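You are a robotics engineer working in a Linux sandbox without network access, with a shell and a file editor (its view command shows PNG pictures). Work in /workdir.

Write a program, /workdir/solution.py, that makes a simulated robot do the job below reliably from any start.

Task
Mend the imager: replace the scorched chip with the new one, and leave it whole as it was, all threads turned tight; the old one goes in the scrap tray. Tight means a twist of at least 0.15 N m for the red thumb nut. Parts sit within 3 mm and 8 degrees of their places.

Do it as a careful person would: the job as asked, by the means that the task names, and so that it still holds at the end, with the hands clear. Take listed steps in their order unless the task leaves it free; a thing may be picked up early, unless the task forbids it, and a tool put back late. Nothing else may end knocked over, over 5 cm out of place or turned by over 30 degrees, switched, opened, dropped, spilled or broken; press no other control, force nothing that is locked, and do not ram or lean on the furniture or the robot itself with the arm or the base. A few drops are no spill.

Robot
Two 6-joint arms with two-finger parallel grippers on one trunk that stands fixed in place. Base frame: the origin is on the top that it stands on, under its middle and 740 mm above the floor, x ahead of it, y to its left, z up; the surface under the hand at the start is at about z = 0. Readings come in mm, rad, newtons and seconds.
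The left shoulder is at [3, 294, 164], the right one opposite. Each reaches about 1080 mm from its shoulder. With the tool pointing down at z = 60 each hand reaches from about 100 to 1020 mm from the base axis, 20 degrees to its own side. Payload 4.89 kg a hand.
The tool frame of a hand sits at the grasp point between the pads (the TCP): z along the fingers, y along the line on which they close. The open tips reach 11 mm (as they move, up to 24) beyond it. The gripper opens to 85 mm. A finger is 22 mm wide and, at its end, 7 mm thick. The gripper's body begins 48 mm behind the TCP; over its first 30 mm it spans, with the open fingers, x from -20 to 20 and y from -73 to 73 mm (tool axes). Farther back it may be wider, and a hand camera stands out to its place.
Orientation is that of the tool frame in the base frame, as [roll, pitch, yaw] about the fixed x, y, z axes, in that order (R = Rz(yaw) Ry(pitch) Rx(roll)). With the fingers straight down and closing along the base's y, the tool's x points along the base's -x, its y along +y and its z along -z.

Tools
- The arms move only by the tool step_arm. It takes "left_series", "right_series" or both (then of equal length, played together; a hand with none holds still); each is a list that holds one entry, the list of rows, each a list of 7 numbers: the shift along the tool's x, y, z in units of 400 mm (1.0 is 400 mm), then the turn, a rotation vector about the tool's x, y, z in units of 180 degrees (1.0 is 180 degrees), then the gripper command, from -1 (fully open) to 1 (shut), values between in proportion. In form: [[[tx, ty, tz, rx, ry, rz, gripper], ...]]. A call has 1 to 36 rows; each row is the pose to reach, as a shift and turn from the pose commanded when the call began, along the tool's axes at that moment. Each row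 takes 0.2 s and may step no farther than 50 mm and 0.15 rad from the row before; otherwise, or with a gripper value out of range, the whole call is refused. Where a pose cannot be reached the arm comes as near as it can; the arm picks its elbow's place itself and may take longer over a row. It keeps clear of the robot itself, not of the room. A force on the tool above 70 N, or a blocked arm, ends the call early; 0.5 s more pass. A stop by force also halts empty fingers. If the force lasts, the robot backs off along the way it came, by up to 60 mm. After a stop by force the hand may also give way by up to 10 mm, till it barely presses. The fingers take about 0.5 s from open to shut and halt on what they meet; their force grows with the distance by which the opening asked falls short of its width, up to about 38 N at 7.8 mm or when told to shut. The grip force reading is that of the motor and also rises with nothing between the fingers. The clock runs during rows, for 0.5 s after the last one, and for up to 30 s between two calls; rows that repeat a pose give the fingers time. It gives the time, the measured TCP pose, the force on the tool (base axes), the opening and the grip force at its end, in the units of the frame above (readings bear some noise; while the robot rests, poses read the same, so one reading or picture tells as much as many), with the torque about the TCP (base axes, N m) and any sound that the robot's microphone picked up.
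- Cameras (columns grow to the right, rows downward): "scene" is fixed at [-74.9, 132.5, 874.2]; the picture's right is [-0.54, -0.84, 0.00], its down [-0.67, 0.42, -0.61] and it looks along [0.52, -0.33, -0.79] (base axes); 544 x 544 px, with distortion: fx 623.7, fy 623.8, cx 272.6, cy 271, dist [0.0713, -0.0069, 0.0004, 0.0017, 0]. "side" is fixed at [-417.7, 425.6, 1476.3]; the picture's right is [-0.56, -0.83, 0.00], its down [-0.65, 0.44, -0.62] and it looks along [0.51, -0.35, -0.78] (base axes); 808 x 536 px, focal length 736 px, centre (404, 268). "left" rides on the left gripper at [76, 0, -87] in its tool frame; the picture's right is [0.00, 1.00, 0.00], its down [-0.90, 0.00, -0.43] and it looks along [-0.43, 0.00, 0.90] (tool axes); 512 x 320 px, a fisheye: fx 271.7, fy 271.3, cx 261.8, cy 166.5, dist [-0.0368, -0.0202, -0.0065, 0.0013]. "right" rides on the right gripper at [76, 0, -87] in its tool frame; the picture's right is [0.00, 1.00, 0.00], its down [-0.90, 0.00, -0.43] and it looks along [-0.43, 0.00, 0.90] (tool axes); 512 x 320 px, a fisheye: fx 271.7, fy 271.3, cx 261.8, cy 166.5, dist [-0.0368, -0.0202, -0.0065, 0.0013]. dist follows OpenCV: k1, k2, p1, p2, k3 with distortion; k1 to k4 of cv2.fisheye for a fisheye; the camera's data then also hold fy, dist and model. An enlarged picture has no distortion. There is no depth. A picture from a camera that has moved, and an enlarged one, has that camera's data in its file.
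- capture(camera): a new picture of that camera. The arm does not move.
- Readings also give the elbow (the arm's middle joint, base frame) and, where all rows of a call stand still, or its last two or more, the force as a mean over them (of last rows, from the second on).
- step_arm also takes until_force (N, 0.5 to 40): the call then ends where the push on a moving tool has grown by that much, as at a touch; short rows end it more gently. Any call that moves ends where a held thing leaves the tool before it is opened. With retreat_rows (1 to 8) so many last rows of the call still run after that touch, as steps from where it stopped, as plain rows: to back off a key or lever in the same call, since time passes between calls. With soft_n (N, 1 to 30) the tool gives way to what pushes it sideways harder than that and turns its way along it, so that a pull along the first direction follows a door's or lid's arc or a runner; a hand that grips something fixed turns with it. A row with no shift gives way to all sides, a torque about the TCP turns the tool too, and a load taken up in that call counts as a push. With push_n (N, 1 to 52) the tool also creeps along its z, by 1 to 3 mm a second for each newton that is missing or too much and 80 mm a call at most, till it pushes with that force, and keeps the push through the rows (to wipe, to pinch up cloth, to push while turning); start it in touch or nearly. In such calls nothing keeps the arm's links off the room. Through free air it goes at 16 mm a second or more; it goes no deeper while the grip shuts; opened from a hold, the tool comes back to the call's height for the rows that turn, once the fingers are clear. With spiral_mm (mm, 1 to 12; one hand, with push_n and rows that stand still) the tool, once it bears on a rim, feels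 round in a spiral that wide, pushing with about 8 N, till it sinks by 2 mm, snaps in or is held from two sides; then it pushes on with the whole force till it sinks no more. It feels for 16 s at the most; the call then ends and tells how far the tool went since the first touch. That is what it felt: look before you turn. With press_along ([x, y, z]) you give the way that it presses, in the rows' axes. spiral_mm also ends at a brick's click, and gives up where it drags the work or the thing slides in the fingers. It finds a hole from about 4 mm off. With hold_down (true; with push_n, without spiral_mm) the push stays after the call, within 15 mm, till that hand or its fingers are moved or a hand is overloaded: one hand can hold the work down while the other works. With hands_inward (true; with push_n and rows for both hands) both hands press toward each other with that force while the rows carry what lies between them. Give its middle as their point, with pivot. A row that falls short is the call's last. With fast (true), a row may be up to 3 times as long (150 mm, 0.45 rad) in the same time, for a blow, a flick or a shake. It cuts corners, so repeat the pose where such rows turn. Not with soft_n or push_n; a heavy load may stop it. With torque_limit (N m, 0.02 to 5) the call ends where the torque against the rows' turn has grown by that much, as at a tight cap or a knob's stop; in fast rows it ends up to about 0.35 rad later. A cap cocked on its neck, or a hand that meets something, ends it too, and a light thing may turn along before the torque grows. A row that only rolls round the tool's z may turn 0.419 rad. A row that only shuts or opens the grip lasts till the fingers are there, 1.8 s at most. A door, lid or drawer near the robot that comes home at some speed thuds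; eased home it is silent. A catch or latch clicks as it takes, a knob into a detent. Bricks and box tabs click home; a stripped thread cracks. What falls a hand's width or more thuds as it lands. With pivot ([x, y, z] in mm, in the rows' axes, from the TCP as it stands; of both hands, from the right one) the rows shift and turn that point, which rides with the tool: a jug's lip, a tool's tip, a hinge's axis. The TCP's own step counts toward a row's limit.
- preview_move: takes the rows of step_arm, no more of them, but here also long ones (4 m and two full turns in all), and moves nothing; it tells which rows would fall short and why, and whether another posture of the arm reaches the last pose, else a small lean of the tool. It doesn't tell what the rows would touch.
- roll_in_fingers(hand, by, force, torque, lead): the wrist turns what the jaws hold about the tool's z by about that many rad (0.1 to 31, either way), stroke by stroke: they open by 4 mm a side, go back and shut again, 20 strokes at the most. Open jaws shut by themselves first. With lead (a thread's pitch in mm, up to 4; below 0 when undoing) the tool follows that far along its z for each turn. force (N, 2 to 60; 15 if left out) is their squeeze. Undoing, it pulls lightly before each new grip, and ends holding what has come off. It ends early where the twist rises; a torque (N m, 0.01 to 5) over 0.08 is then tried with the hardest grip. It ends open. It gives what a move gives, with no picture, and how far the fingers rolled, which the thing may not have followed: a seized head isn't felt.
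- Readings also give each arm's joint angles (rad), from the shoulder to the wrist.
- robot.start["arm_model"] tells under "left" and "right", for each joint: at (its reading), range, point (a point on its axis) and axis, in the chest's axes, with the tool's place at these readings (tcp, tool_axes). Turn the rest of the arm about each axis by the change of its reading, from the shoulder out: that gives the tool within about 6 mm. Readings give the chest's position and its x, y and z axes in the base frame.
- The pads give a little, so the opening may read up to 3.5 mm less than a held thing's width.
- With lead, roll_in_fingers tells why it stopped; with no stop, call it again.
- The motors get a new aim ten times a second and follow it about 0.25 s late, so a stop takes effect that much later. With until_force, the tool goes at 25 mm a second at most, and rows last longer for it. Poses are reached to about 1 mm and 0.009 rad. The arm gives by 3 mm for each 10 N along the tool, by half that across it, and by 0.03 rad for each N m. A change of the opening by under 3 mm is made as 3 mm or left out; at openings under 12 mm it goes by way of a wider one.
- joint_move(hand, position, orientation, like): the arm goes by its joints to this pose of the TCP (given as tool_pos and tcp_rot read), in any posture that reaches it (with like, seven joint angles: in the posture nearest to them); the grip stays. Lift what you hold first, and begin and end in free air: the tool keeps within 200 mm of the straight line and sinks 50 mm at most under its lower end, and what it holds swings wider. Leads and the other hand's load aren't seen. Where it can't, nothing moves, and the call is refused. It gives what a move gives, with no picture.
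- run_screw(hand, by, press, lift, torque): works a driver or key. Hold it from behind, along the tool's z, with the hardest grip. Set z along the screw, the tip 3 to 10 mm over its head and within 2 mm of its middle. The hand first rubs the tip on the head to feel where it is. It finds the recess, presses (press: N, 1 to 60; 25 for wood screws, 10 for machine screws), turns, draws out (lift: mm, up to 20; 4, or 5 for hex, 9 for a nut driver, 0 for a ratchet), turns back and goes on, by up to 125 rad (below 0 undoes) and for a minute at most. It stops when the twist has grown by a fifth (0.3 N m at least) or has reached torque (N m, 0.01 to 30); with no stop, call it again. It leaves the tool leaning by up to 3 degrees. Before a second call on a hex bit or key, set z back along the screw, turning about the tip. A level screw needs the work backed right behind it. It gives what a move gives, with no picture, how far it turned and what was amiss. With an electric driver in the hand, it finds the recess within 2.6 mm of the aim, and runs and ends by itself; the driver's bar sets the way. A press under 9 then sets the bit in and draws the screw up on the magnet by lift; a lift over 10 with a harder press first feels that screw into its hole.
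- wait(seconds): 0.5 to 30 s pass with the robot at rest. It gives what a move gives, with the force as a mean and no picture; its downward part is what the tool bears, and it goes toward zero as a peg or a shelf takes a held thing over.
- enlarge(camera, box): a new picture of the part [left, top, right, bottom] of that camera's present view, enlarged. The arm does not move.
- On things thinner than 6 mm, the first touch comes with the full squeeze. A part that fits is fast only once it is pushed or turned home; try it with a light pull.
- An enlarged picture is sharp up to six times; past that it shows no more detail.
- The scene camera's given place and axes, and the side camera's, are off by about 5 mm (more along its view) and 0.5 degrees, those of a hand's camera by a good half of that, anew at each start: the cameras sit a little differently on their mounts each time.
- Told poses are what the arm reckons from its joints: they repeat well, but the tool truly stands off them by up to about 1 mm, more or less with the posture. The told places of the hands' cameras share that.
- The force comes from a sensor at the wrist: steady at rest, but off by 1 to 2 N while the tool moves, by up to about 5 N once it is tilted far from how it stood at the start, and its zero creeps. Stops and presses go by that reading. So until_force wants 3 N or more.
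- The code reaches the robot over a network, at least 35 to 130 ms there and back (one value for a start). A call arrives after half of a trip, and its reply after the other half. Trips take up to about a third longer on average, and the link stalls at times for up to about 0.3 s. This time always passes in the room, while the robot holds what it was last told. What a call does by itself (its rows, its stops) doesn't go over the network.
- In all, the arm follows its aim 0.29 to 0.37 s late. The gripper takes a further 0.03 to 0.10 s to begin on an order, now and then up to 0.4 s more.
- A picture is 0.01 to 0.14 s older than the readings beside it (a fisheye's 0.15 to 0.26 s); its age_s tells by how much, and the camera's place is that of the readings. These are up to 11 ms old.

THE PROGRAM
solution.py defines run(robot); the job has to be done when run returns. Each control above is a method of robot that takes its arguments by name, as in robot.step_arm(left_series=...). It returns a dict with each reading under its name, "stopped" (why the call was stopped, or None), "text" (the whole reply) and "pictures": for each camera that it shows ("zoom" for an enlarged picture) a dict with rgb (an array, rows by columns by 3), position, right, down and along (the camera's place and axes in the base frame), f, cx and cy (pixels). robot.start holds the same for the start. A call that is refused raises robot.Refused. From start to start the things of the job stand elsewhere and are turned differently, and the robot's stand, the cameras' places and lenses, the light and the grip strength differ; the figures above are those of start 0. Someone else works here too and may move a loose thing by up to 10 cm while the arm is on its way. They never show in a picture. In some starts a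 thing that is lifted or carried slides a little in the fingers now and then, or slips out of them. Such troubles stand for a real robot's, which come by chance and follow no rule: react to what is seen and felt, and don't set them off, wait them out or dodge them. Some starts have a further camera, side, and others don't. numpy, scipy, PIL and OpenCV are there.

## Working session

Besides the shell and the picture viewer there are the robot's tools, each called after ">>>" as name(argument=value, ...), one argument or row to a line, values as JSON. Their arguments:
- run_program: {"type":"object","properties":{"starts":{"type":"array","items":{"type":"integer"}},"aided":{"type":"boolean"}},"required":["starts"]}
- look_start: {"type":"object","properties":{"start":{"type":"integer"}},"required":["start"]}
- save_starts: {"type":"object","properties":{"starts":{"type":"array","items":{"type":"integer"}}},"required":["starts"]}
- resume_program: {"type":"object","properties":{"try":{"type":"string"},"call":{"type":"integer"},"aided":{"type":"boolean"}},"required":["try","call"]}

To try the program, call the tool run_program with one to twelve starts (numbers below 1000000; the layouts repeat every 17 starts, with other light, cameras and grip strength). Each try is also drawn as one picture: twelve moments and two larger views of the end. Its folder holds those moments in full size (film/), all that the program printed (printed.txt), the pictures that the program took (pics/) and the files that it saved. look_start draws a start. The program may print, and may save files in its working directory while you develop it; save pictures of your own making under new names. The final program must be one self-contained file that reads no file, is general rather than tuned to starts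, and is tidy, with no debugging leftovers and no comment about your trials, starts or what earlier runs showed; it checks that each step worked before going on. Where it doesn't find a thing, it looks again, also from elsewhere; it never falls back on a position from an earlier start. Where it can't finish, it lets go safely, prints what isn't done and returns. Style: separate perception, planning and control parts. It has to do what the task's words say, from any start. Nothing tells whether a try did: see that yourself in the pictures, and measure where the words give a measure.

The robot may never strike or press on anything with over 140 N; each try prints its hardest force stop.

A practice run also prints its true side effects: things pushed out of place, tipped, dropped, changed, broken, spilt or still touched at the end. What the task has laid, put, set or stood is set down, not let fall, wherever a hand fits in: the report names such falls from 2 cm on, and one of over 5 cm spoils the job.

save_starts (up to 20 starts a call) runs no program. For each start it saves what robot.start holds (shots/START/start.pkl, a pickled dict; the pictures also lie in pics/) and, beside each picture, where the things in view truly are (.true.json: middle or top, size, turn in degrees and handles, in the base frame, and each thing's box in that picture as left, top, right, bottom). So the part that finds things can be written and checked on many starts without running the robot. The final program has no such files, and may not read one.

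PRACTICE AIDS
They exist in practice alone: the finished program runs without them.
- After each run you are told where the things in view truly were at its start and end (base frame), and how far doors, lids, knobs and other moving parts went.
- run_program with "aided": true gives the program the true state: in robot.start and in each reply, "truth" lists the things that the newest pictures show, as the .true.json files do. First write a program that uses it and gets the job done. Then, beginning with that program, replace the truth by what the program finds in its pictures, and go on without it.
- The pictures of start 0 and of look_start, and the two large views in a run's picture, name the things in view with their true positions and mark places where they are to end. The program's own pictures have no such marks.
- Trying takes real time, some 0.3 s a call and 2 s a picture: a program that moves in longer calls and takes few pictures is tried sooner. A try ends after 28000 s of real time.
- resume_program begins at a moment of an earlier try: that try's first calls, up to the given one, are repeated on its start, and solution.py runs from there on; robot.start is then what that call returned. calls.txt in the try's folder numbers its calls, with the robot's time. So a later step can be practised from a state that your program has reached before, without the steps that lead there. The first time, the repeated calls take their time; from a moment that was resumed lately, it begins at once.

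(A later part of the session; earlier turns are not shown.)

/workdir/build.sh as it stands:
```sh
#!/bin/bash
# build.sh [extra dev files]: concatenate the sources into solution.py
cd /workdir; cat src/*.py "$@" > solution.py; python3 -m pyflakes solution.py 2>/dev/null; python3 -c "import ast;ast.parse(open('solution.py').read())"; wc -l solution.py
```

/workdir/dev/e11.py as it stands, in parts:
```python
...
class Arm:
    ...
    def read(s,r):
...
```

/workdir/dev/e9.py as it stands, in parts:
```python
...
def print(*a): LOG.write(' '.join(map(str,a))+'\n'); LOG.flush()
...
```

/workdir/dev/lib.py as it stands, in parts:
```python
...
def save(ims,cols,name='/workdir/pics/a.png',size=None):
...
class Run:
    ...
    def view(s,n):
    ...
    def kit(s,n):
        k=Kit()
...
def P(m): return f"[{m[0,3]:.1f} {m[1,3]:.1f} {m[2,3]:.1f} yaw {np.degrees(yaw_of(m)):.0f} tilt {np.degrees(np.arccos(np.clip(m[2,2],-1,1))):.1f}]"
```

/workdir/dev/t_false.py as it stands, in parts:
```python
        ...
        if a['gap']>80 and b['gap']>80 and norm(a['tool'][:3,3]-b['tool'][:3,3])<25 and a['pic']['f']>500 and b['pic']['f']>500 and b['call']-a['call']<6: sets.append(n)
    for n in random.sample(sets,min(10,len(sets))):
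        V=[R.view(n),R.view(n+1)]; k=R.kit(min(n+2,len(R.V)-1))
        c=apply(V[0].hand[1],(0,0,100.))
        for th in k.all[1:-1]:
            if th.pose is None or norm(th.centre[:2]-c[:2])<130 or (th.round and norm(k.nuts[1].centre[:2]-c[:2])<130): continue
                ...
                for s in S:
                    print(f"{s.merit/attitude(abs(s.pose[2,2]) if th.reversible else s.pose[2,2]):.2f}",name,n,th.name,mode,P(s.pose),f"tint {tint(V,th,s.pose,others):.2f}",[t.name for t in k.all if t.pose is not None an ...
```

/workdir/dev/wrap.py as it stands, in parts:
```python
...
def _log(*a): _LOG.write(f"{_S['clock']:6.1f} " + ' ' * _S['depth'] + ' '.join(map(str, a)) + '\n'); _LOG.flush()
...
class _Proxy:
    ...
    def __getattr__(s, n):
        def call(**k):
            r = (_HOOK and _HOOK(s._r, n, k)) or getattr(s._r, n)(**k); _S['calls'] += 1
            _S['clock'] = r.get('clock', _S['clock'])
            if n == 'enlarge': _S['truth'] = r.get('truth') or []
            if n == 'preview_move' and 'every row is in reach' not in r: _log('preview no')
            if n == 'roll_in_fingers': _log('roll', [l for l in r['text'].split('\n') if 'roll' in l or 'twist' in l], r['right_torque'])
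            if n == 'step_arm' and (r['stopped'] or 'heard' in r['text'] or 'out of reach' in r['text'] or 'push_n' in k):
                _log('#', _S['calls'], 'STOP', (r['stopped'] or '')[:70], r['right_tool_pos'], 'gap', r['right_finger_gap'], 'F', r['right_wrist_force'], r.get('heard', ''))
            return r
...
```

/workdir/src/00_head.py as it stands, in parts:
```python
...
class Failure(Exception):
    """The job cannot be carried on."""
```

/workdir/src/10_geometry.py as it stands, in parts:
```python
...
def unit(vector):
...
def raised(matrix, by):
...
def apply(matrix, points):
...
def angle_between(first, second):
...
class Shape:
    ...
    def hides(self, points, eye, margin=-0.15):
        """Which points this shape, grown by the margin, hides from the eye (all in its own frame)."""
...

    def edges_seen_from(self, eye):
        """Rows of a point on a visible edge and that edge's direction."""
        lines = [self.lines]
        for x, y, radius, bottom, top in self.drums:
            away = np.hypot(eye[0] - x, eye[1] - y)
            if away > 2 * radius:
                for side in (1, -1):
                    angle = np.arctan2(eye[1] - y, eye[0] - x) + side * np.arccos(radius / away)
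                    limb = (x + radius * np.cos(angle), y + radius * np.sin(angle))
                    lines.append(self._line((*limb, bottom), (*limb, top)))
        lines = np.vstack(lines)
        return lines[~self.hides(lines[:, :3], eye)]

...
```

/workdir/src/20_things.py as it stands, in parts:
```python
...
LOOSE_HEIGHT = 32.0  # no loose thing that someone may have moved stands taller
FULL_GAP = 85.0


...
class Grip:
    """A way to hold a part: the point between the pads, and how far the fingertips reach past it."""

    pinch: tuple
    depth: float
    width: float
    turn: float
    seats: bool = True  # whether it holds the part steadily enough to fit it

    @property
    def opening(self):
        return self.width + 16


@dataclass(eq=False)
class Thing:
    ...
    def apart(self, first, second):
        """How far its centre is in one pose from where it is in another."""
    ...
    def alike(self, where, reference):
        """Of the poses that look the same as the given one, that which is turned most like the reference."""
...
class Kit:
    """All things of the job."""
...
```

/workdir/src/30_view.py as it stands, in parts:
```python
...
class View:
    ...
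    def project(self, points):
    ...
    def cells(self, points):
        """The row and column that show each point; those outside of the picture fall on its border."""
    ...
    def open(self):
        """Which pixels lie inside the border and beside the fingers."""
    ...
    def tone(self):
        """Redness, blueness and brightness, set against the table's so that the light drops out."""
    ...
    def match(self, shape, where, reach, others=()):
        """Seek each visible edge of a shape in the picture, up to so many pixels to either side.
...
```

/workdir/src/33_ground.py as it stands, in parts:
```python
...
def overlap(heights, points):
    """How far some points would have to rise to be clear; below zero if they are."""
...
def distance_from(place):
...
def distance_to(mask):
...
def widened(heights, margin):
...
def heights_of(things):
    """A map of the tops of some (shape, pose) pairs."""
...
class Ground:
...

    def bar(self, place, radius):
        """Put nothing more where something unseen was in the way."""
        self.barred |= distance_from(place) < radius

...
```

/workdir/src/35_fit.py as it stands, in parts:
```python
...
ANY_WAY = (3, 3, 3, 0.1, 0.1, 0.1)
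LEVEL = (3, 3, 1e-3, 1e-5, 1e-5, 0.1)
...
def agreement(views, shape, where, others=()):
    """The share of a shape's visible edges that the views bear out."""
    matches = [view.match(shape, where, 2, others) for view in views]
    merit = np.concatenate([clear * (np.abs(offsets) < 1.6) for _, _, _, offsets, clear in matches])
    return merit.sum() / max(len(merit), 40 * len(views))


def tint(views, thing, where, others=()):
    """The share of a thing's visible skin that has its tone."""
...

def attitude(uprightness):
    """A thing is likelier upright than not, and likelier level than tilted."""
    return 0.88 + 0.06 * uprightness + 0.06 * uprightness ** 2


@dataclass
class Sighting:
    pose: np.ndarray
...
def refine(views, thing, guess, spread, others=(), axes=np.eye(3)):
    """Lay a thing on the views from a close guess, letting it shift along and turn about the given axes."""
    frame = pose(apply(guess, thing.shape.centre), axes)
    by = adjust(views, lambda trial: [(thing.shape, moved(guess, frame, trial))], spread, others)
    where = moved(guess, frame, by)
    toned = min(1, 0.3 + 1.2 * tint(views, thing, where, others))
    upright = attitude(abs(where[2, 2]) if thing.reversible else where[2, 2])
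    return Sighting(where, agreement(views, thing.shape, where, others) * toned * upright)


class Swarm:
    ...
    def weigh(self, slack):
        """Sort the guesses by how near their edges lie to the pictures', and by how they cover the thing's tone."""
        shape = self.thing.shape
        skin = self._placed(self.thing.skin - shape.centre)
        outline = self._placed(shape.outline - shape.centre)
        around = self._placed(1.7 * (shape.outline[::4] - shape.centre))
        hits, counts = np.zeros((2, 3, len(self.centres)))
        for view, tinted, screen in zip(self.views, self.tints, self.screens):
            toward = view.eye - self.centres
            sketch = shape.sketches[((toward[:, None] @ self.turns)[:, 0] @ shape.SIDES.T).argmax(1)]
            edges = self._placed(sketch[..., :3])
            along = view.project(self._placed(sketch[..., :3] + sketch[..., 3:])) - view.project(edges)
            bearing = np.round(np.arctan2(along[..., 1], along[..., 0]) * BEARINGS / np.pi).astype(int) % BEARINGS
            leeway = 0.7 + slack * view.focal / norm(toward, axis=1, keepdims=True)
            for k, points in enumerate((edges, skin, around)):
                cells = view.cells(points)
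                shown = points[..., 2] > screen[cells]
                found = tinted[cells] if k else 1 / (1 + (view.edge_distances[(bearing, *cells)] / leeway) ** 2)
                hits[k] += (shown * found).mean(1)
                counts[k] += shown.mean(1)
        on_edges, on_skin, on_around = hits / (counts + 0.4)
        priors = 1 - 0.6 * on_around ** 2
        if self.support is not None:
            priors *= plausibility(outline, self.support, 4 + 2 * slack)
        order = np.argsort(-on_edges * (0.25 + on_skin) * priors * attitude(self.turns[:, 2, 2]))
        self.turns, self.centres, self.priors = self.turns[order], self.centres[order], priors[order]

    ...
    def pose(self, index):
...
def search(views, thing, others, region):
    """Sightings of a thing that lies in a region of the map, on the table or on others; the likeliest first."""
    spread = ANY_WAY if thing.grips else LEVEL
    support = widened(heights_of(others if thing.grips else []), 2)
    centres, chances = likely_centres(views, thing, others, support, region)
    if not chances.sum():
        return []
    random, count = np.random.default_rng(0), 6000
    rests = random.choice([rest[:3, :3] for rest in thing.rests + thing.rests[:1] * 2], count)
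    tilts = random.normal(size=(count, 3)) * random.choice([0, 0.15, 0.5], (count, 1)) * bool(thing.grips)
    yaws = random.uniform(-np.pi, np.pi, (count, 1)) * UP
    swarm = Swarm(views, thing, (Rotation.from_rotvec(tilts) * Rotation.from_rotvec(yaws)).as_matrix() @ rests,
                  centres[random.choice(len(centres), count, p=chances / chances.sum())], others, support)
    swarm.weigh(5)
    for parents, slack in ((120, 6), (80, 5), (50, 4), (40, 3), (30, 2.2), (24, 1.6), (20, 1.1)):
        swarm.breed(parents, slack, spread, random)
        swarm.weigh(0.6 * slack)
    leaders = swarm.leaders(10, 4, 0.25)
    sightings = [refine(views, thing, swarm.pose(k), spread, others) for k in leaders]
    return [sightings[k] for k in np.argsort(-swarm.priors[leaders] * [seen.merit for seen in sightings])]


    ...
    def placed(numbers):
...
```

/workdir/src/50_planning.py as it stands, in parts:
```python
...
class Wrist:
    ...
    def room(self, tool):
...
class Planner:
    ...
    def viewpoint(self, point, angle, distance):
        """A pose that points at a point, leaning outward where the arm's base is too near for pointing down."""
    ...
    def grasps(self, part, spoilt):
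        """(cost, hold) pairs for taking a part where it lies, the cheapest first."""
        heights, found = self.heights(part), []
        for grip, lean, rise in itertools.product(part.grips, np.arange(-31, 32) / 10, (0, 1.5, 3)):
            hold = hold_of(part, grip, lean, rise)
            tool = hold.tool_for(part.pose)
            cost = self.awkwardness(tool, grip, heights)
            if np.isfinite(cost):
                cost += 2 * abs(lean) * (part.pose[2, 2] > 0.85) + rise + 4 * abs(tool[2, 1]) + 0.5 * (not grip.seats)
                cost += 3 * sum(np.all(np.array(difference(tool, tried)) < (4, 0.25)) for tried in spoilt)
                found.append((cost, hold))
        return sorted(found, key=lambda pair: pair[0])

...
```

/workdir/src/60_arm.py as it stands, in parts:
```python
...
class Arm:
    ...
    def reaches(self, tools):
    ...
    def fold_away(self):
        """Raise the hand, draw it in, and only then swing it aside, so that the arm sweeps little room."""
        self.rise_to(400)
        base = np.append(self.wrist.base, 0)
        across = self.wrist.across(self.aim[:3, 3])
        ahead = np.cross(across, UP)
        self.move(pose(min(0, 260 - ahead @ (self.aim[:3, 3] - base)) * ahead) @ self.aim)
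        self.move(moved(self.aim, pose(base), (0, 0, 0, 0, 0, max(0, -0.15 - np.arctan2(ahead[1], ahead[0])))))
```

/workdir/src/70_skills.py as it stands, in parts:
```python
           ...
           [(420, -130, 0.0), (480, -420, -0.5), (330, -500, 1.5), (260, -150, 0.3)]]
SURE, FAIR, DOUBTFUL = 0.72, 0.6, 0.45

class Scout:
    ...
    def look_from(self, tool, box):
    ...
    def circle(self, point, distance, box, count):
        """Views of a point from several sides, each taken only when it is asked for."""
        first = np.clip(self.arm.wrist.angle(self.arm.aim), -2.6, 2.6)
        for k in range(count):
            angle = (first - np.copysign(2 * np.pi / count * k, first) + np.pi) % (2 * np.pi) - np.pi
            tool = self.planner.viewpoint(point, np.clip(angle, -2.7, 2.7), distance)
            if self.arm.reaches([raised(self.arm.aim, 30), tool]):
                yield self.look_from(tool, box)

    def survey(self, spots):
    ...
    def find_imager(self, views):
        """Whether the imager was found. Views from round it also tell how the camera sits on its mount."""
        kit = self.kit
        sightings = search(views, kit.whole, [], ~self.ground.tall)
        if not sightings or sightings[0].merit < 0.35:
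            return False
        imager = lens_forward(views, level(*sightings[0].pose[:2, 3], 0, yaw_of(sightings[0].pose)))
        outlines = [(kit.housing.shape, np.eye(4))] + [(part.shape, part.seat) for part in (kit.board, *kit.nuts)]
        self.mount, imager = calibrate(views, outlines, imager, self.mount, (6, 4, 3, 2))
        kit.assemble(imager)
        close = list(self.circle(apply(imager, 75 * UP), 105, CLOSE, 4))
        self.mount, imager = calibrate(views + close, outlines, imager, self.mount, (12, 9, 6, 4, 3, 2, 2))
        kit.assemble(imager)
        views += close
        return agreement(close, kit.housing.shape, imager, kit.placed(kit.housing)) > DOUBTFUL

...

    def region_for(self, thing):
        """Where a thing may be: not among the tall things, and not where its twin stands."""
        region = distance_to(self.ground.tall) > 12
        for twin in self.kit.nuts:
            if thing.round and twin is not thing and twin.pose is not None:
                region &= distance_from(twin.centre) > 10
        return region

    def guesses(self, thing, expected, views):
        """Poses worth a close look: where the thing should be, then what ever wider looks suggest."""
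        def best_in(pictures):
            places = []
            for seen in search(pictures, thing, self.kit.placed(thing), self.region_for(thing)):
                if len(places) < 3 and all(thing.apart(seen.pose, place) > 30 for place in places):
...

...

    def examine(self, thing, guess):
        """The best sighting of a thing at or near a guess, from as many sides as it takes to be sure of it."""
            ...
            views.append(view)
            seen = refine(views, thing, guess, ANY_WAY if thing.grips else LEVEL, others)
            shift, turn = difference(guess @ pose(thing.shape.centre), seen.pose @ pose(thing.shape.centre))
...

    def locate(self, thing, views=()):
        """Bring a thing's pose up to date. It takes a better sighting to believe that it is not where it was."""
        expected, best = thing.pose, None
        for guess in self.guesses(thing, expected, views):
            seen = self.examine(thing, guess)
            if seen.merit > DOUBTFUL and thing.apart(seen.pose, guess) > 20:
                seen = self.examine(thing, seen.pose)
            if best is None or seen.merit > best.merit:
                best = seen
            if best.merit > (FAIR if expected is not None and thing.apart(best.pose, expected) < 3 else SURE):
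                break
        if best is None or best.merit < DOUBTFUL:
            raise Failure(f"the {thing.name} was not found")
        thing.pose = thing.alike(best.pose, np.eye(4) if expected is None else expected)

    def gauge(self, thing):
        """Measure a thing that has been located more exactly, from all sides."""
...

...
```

```bash
cd /workdir && python3 - <<'EOF'
def sub(f,a,b,n=1):
    s=open(f).read(); assert s.count(a)>=1,(f,a); open(f,'w').write(s.replace(a,b) if n==0 else s.replace(a,b,n))
f='src/35_fit.py'
sub(f,'''    """The share of a shape's visible edges that the views bear out."""
    matches = [view.match(shape, where, 2, others) for view in views]
    merit = np.concatenate([clear * (np.abs(offsets) < 1.6) for _, _, _, offsets, clear in matches])
    return merit.sum() / max(len(merit), 40 * len(views))
''','''    """The share of a shape's visible edges that the views bear out; less if most of them are hidden."""
    matches = [view.match(shape, where, 2, others) for view in views]
    merit = np.concatenate([clear * (np.abs(offsets) < 1.6) for _, _, _, offsets, clear in matches])
    facing = sum(len(shape.edges_seen_from(apply(inv(where), view.eye))) for view in views)
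    return merit.sum() / max(len(merit), 0.7 * facing)
''')
a=open(f).read(); i=a.index('def attitude('); j=a.index('@dataclass\nclass Sighting')
a=a[:i]+'''def attitude(thing, ups):
    """How likely a thing is to lie with such directions of its own upward: best upright, or else on a flat side."""
    ups = np.asarray(ups)[..., None, :]
    if thing.round:
        ups = np.stack([-np.hypot(ups[..., 0], ups[..., 1]), 0 * ups[..., 1], ups[..., 2]], -1)
    elif thing.reversible:
        ups = np.abs(ups)
    off = angle_between((ups * [rest[2, :3] for rest in thing.rests]).sum(-1), 1)
    return ((1 - 0.2 * np.tanh(off / 0.5) ** 2) * ([1] + [0.93] * len(thing.lies))).max(-1)


def soundness(thing, where, others):
    """A thing neither lies inside others nor floats higher than something unknown below could hold it."""
    outline = apply(where, thing.shape.outline)
    core = outline + 2.5 * (apply(where, thing.shape.centre) - outline) / thing.shape.radius
    inside = core[:, 2] < -1.5
    for shape, there in others:
        inside |= shape.contains(apply(inv(there), core))
    floating = -overlap(widened(heights_of(others), 2), outline)
    return 1 / (1 + (inside.mean() / 0.2) ** 2) / (1 + (max(0, floating - 11) / 10) ** 2)


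'''+a[j:]
open(f,'w').write(a)
sub(f,'''    upright = attitude(abs(where[2, 2]) if thing.reversible else where[2, 2])
    return Sighting(where, agreement(views, thing.shape, where, others) * toned * upright)
''','''    return Sighting(where, agreement(views, thing.shape, where, others) * toned)


def find_lying(views, thing, guess, others):
    """Refine a guess at a thing that lies somewhere, and weigh how well it could lie so."""
    seen = refine(views, thing, guess, ANY_WAY if thing.grips else LEVEL, others)
    return Sighting(seen.pose, seen.merit * attitude(thing, seen.pose[2, :3]) * soundness(thing, seen.pose, others))
''')
sub(f,'attitude(self.turns[:, 2, 2])','attitude(self.thing, self.turns[:, 2])')
sub(f,'refine(views, thing, swarm.pose(k), spread, others) for k in leaders','find_lying(views, thing, swarm.pose(k), others) for k in leaders')
sub('src/10_geometry.py','''    def edges_seen_from''','''    def contains(self, points):
        return self.hides(points, points + 1e-3, margin=-1)

    def edges_seen_from''')
sub('src/70_skills.py','seen = refine(views, thing, guess, ANY_WAY if thing.grips else LEVEL, others)','seen = find_lying(views, thing, guess, others)')
f='dev/t_false.py'
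sub(f,"{s.merit/attitude(abs(s.pose[2,2]) if th.reversible else s.pose[2,2]):.2f}","F {s.merit:.2f}")
sub(f,"        for th in k.all[1:-1]:","""        for th in k.all[1:]:
            if th.pose is not None and norm(th.centre-c)<9 and R.V[n+1]['poses'][k.all.index(th)] is not None:
                s=find_lying(V,th,th.pose,k.placed(th)); S=search(V,th,k.placed(th),distance_from(c)<70)[:1]
                print(f"T {s.merit:.2f}",name,n,th.name,P(s.pose),f"att {attitude(th,s.pose[2,:3]):.2f} snd {soundness(th,s.pose,k.placed(th)):.2f}",[(round(x.merit,2),round(th.apart(x.pose,s.pose),1)) for x in S],flush=True)
        for th in k.all[1:-1]:""")
sub(f,"min(10,len(sets))","min(16,len(sets))")
EOF
python3 - <<'EOF'
exec(open('/workdir/dev/lib.py').read())
k=Kit()
for t in (k.nuts[0],k.new_chip,k.frame,k.cooler,k.board): print(t.name,[r[2,:3].round(2) for r in t.rests],[round(float(attitude(t,pose(turn=(a,0,0))[2,:3])),2) for a in (0,.2,.4,.8,1.4,1.57,-1.57,2.4,3.14)])
EOF
(OMP_NUM_THREADS=1 timeout 560 python3 dev/t_false.py 1 017_start10 017_start2 > /tmp/f1.txt 2>&1 &  OMP_NUM_THREADS=1 timeout 560 python3 dev/t_false.py 2 017_start15 017_start5 > /tmp/f2.txt 2>&1; wait); cat /tmp/f1.txt /tmp/f2.txt | wc -l; cat /tmp/f1.txt /tmp/f2.txt | grep ^F | sort -r | head -14;  cat /tmp/f1.txt /tmp/f2.txt | grep -v ^F | sort | head -14
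```

```text
thumb nut [array([0., 0., 1.]), array([-0.99,  0.  ,  0.17]), array([ 0.,  0., -1.])] [1.0, 0.97, 0.91, 0.83, 0.93, 0.91, 0.91, 0.8, 0.93]
new chip [array([0., 0., 1.]), array([0., 1., 0.]), array([ 0., -1.,  0.]), array([-1.,  0.,  0.]), array([ 0.,  0., -1.])] [1.0, 0.97, 0.91, 0.83, 0.91, 0.93, 0.93, 0.8, 0.93]
contact frame [array([0., 0., 1.]), array([0., 1., 0.])] [1.0, 0.97, 0.91, 0.83, 0.91, 0.93, 0.93, 0.84, 1.0]
cooler [array([0., 0., 1.]), array([ 0.,  0., -1.]), array([0., 1., 0.])] [1.0, 0.97, 0.91, 0.83, 0.91, 0.93, 0.8, 0.8, 0.93]
driver board [array([0., 0., 1.]), array([ 0.,  0., -1.])] [1.0, 0.97, 0.91, 0.83, 0.8, 0.8, 0.8, 0.8, 0.93]
224
F 0.78 017_start10 97 scorched chip 0 [147.7 -134.3 88.9 yaw 137 tilt 75.5] tint 0.57 ['thumb nut']
F 0.78 017_start10 100 scorched chip 0 [175.2 -91.0 95.6 yaw 171 tilt 92.8] tint 0.57 ['thumb nut']
F 0.71 017_start15 32 new chip 0 [303.8 -47.6 27.4 yaw 90 tilt 87.1] tint 0.95 ['contact frame']
F 0.70 017_start2 143 thumb nut 0 [145.3 -85.2 6.9 yaw 170 tilt 80.9] tint 1.00 []
F 0.69 017_start10 90 scorched chip 0 [192.6 -93.2 80.3 yaw -48 tilt 83.1] tint 0.90 ['thumb nut']
F 0.64 017_start2 134 thumb nut 0 [145.3 -85.1 6.6 yaw -92 tilt 81.1] tint 1.00 []
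F 0.62 017_start15 38 new chip 0 [303.6 -140.5 30.5 yaw -98 tilt 88.0] tint 1.00 ['scorched chip']
F 0.59 017_start5 66 new chip 1 [115.9 -133.7 35.9 yaw -4 tilt 117.8] tint 0.89 ['backing plate']
F 0.56 017_start10 20 new chip 0 [114.3 -107.3 28.5 yaw 135 tilt 80.3] tint 1.00 ['cooler']
F 0.55 017_start10 28 new chip 0 [112.4 -106.2 27.4 yaw -46 tilt 81.7] tint 1.00 ['backing plate']
F 0.52 017_start15 20 new chip 1 [175.3 -76.0 9.3 yaw -90 tilt 176.2] tint 0.85 ['cooler']
F 0.50 017_start5 66 new chip 0 [121.6 -143.8 18.6 yaw 136 tilt 66.3] tint 1.00 ['backing plate']
F 0.48 017_start10 43 new chip 0 [177.4 -173.5 17.6 yaw -47 tilt 83.9] tint 1.00 ['scorched chip']
F 0.47 017_start15 69 new chip 0 [178.0 -128.0 19.3 yaw 89 tilt 161.0] tint 1.00 ['cooler']
T 0.61 017_start10 69 backing plate [353.8 -389.3 0.4 yaw -45 tilt 1.4] att 1.00 snd 1.00 [(np.float64(0.61), np.float64(0.0))]
T 0.62 017_start5 66 backing plate [34.1 -132.4 -0.2 yaw -45 tilt 2.3] att 1.00 snd 1.00 [(np.float64(0.62), np.float64(0.0))]
T 0.65 017_start10 43 scorched chip [170.7 -111.6 52.6 yaw -45 tilt 1.1] att 1.00 snd 1.00 [(np.float64(0.65), np.float64(0.1))]
T 0.65 017_start10 70 backing plate [353.9 -389.4 0.0 yaw -45 tilt 1.5] att 1.00 snd 1.00 [(np.float64(0.66), np.float64(0.5))]
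T 0.66 017_start5 67 backing plate [34.3 -132.3 -0.3 yaw -45 tilt 1.6] att 1.00 snd 1.00 [(np.float64(0.67), np.float64(0.0))]
T 0.70 017_start2 144 thumb nut [145.2 -85.3 7.4 yaw 176 tilt 81.0] att 0.93 snd 1.00 [(np.float64(0.7), np.float64(0.4))]
T 0.71 017_start10 97 thumb nut [144.4 -85.7 90.0 yaw -105 tilt 0.3] att 1.00 snd 1.00 [(np.float64(0.73), np.float64(1.3))]
T 0.73 017_start10 59 new chip [170.6 -111.7 52.2 yaw 134 tilt 2.5] att 1.00 snd 1.00 [(np.float64(0.77), np.float64(0.7))]
T 0.74 017_start10 110 thumb nut [144.7 -86.4 85.1 yaw -45 tilt 1.1] att 1.00 snd 1.00 [(np.float64(0.74), np.float64(0.2))]
T 0.75 017_start10 98 thumb nut [144.5 -85.7 89.6 yaw -105 tilt 0.1] att 1.00 snd 1.00 [(np.float64(0.74), np.float64(0.0))]
T 0.75 017_start15 32 contact frame [342.1 -100.0 62.0 yaw -90 tilt 1.1] att 1.00 snd 0.99 [(np.float64(0.82), np.float64(0.7))]
T 0.76 017_start10 28 backing plate [170.4 -111.8 72.3 yaw -45 tilt 1.0] att 1.00 snd 0.99 [(np.float64(0.76), np.float64(0.0))]
T 0.76 017_start2 152 thumb nut [215.3 -85.8 90.2 yaw -75 tilt 0.1] att 1.00 snd 1.00 [(np.float64(0.75), np.float64(1.3))]
T 0.76 017_start5 38 scorched chip [206.5 -146.7 52.1 yaw -45 tilt 1.8] att 1.00 snd 1.00 [(np.float64(0.76), np.float64(0.1))]
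```

```bash
cd /workdir && cat > dev/show.py <<'EOF'
def show(v,th,where,others=(),r=100,s=2):
    pts,nr,goal,off,cl=v.match(th.shape,where,2,others)
    u=np.clip(v.project(apply(where,th.shape.centre)).astype(int),0,511)
    im=np.pad(v.rgb.astype('u1'),((r,r),(r,r),(0,0)))[u[1]:u[1]+2*r,u[0]:u[0]+2*r]
    im=cv2.resize(im,(400,400),interpolation=cv2.INTER_CUBIC); s=200/r
    for p,o,c in zip(v.project(apply(where,pts)),off,cl):
        g=c*(abs(o)<1.6)
        cv2.circle(im,tuple(int(x) for x in (p-u+r+.5)*s),1,(0,255,0) if g>.5 else (255,0,255),-1)
    return im
EOF
cat dev/show.py >> dev/lib.py; echo >> dev/lib.py; sed -i 's/tilt {np.degrees(np.arccos(np.clip(m\[2,2\],-1,1))):.1f}\]"def show/tilt {np.degrees(np.arccos(np.clip(m[2,2],-1,1))):.1f}]"\ndef show/' dev/lib.py
cat > dev/tmp.py <<'EOF'
exec(open('/workdir/dev/lib.py').read())
ims=[]
for name,n,nm,true in (('017_start10',97,'old_chip',0),('017_start15',32,'new_chip',0),('017_start5',66,'new_chip',0),('017_start10',69,'plate',1),('017_start5',66,'plate',1),('017_start10',43,'old_chip',1)):
    R=Run(name); V=[R.view(n),R.view(n+1)]; k=R.kit(n+2); th=getattr(k,nm); c=apply(V[0].hand[1],(0,0,100.))
    s=find_lying(V,th,th.pose,k.placed(th)) if true else search(V,th,k.placed(th),distance_from(c)<70)[0]
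    print(nm,s.merit,agreement(V,th.shape,s.pose,k.placed(th)),tint(V,th,s.pose,k.placed(th)),soundness(th,s.pose,k.placed(th)),[round(v.grain,2) for v in V],[np.median(v.tone[v.cells(apply(s.pose,th.skin))],0).round(2) for v in V])
    ims+=[show(v,th,s.pose,k.placed(th),r=150 if nm=='plate' else 100) for v in V]
save(ims,4)
EOF
python3 dev/tmp.py
```

```text
old_chip 0.7783713566840156 0.9064628081401236 0.5714285714285714 0.9878048780487805 [np.float32(1.41), np.float32(1.39)] [array([ 0.5 , -0.09, -0.99], dtype=float32), array([ 0.5 , -0.1 , -0.98], dtype=float32)]
new_chip 0.711687852021995 0.7668610632079984 0.95 1.0 [np.float32(0.95), np.float32(0.78)] [array([ 0.41, -0.05,  0.38], dtype=float32), array([ 0.43, -0.06,  0.25], dtype=float32)]
new_chip 0.497714627119188 0.5899144096201223 1.0 1.0 [np.float32(1.35), np.float32(1.31)] [array([ 0.43, -0.06,  0.21], dtype=float32), array([ 0.4 , -0.04,  0.37], dtype=float32)]
plate 0.610677065726005 0.6109587083952095 1.0 1.0 [np.float32(1.14), np.float32(1.15)] [array([ 0.15,  0.43, -0.36], dtype=float32), array([ 0.14,  0.45, -0.38], dtype=float32)]
plate 0.6243718368353258 0.6251425796320832 1.0 1.0 [np.float32(1.35), np.float32(1.31)] [array([ 0.15,  0.44, -0.39], dtype=float32), array([ 0.11,  0.48, -0.47], dtype=float32)]
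old_chip 0.6467053347867118 0.6468918013669375 0.9 1.0 [np.float32(1.34), np.float32(1.33)] [array([ 0.68, -0.27, -0.61], dtype=float32), array([ 0.66, -0.41, -0.47], dtype=float32)]
```

View /workdir/pics/a.png

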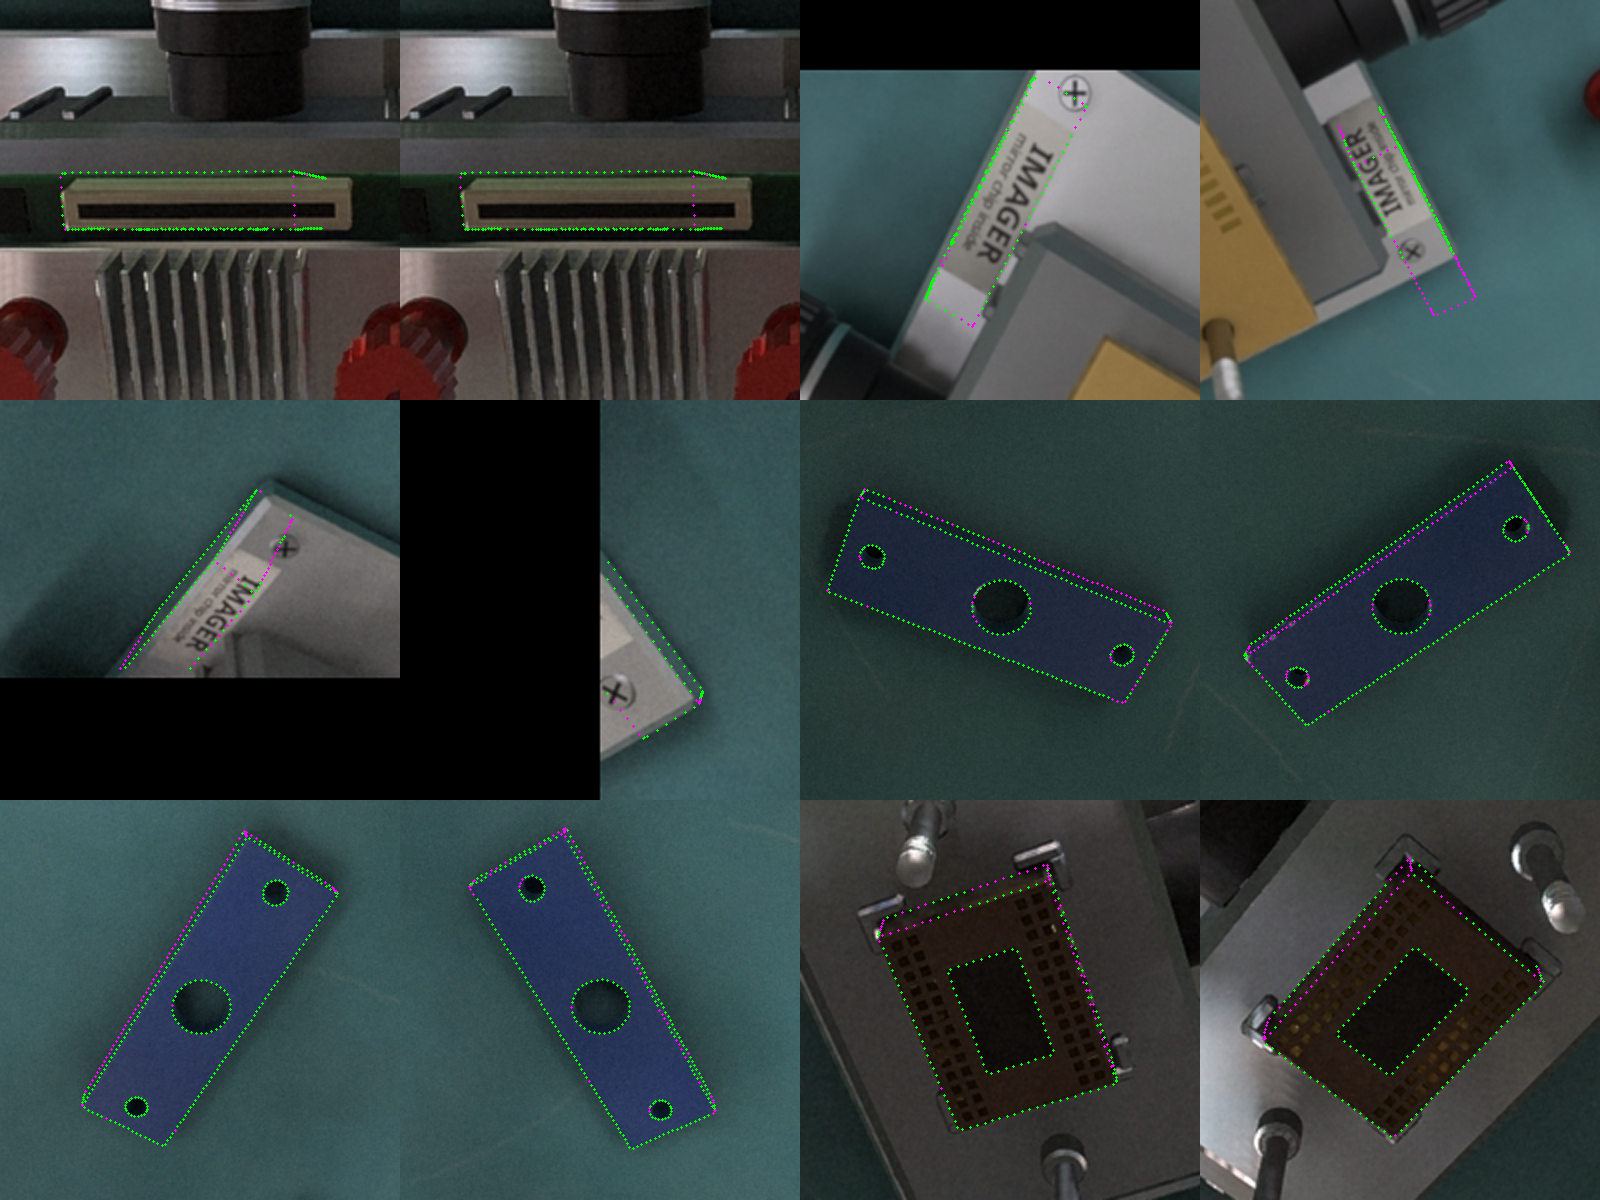

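```bash
cd /workdir && python3 - <<'EOF'
def sub(f,a,b,n=1):
    s=open(f).read(); assert s.count(a)>=1,(f,a); open(f,'w').write(s.replace(a,b) if n==0 else s.replace(a,b,n))
f='src/70_skills.py'
sub(f,'SURE, FAIR, DOUBTFUL = 0.72, 0.6, 0.45','SURE, FAIR, DOUBTFUL = 0.7, 0.56, 0.4')
a=open(f).read(); i=a.index('    def locate(self'); j=a.index('    def gauge')
a=a[:i]+'''    def locate(self, thing, views=()):
        """Bring a thing's pose up to date. Only a sighting in views that were aimed right at it counts."""
        expected, best = thing.pose, Sighting(None, DOUBTFUL)
        for guess in self.guesses(thing, expected, views):
            seen = self.examine(thing, guess)
            if seen.merit > DOUBTFUL and thing.apart(seen.pose, guess) > 20:
                guess, seen = seen.pose, self.examine(thing, seen.pose)
            if seen.merit > best.merit and thing.apart(seen.pose, guess) <= 20:
                best = seen
            if best.merit > FAIR:
                break
        if best.pose is None:
            raise Failure(f"the {thing.name} was not found")
        thing.pose = thing.alike(best.pose, np.eye(4) if expected is None else expected)

'''+a[j:]
i=a.index('    def region_for(self'); j=a.index('    def guesses')
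a=a[:i]+a[j:]
open(f,'w').write(a)
sub(f,'self.region_for(thing)','self.ground.low',0)
sub(f,'~self.ground.tall','self.ground.low',0)
sub('src/33_ground.py','''    def bar(self''','''    @property
    def low(self):
        """Where the things of the job may be."""
        return distance_to(self.tall) > 12

    def bar(self''')
sub(f,'''            tool = self.planner.viewpoint(point, np.clip(angle, -2.7, 2.7), distance)
            if self.arm.reaches([raised(self.arm.aim, 30), tool]):
                yield self.look_from(tool, box)
''','''            for nearby in angle + np.array([0, 0.4, -0.4, 0.8, -0.8]):
                tool = self.planner.viewpoint(point, np.clip(nearby, -2.7, 2.7), distance)
                if self.arm.reaches([raised(self.arm.aim, 30), tool]):
                    yield self.look_from(tool, box)
                    break
''')
f='src/60_arm.py'
sub(f,'min(0, 260 - ahead','min(0, 390 - ahead')
sub(f,'max(0, -0.15 - np.arctan2','max(0, -0.33 - np.arctan2')
sub(f,'''"""Raise the hand, draw it in, and only then swing it aside, so that the arm sweeps little room."""''','''"""Raise the hand, draw it in till the upper arm stands upright, and only then swing it aside."""''')
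f='src/50_planning.py'
sub(f,'''                cost += 3 * sum(np.all''','''                cost += 3 * (part.round and abs(unit(apply(tool, CAMERA) - part.centre) @ part.pose[:3, 2]) > 0.9)
                cost += 3 * sum(np.all''')
sub(f,'''(cost, hold) pairs for taking a part where it lies, the cheapest first."""''','''(cost, hold) pairs for taking a part where it lies, the cheapest first.

        A nut is best not held end on to the camera, which then could not tell how it swings.
        """''')
sub('src/20_things.py','FULL_GAP = 85.0','FULL_GAP = 85.0\nCAMERA = (76, 0, -87)  # about where the hand camera is in the tool frame')
sub('dev/wrap.py',"_log('preview no')","_log('preview no', r[:230].replace(chr(10), ' | '))")
EOF
cat runs/01[57]_*/log.txt | grep find_in_hand | python3 -c "
import sys,re
for l in sys.stdin:
    m=re.search(r'd \[(.*?)\] \[(.*?)\]',l); d=[float(x) for x in m[1].split()]; r=[float(x) for x in m[2].split()]
    if max(map(abs,d))>1.7 or max(map(abs,r))>0.03: print(l.strip()[:150])"; ./build.sh dev/wrap.py
```

```text
494.8   find_in_hand -> w47 m 0.77 d [-0.6 -0.2  0.5] [-0.001 -0.031  0.002] err [ 0.8 -0.7  0.4] T yaw 52.0 tilt 11
501.4   find_in_hand -> w48 m 0.79 d [ 0.4  0.2 -0.3] [-0.004  0.04   0.006] err [ 0.6 -0.7  0.2] T yaw 90.0 tilt 2
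520.7   find_in_hand -> w45 m 0.95 d [ 1.  -0.  -1.2] [0.    0.038 0.004] err [0.4 0.4 1.2] T yaw -83.0 tilt 0
596.7  find_in_hand -> w58 m 0.87 d [ 1.5 -0.1 -1.8] [-0.001  0.066  0.   ] err [-0.  -0.6  0.8] T yaw 135.0 tilt 2
729.5  find_in_hand -> w76 m 0.91 d [-0.8  0.1  1.9] [-0.002 -0.017 -0.001] err [-0.7  0.  -1.4] T yaw -45.0 tilt 0
528.6  find_in_hand -> w45 m 0.84 d [ 0.  -0.  -0.2] [-0.002  0.033  0.008] err [ 1.  -0.5  0.2] T yaw 98.0 tilt 11
535.0  find_in_hand -> w47 m 0.88 d [ 0.4 -0.4 -0.3] [-0.004 -0.091  0.004] err [-0.3 -0.1  0.4] T yaw 21.0 tilt 15
513.5  find_in_hand -> w47 m 0.86 d [-0.2 -0.2 -0.1] [-0.001  0.075  0.001] err [ 0.1 -0.1 -0.1] T yaw 135.0 tilt 1
1157.2  find_in_hand -> w146 m 0.69 d [-0.1 -0.   2.7] [-0.     0.245 -0.   ] err [ 1.1  0.4 -4.6] T yaw 110.0 tilt 83
1165.2  find_in_hand -> w147 m 0.96 d [ 0.2  0.  -0.8] [ 0.    -0.031  0.   ] err [ 0.2 -3.5 -1.5] T yaw -144.0 tilt 16
543.8  find_in_hand -> w51 m 0.78 d [0.5 0.1 2.2] [0.001 0.038 0.001] err [-0.2  0.5  1.1] T yaw 135.0 tilt 0
1677 solution.py
```

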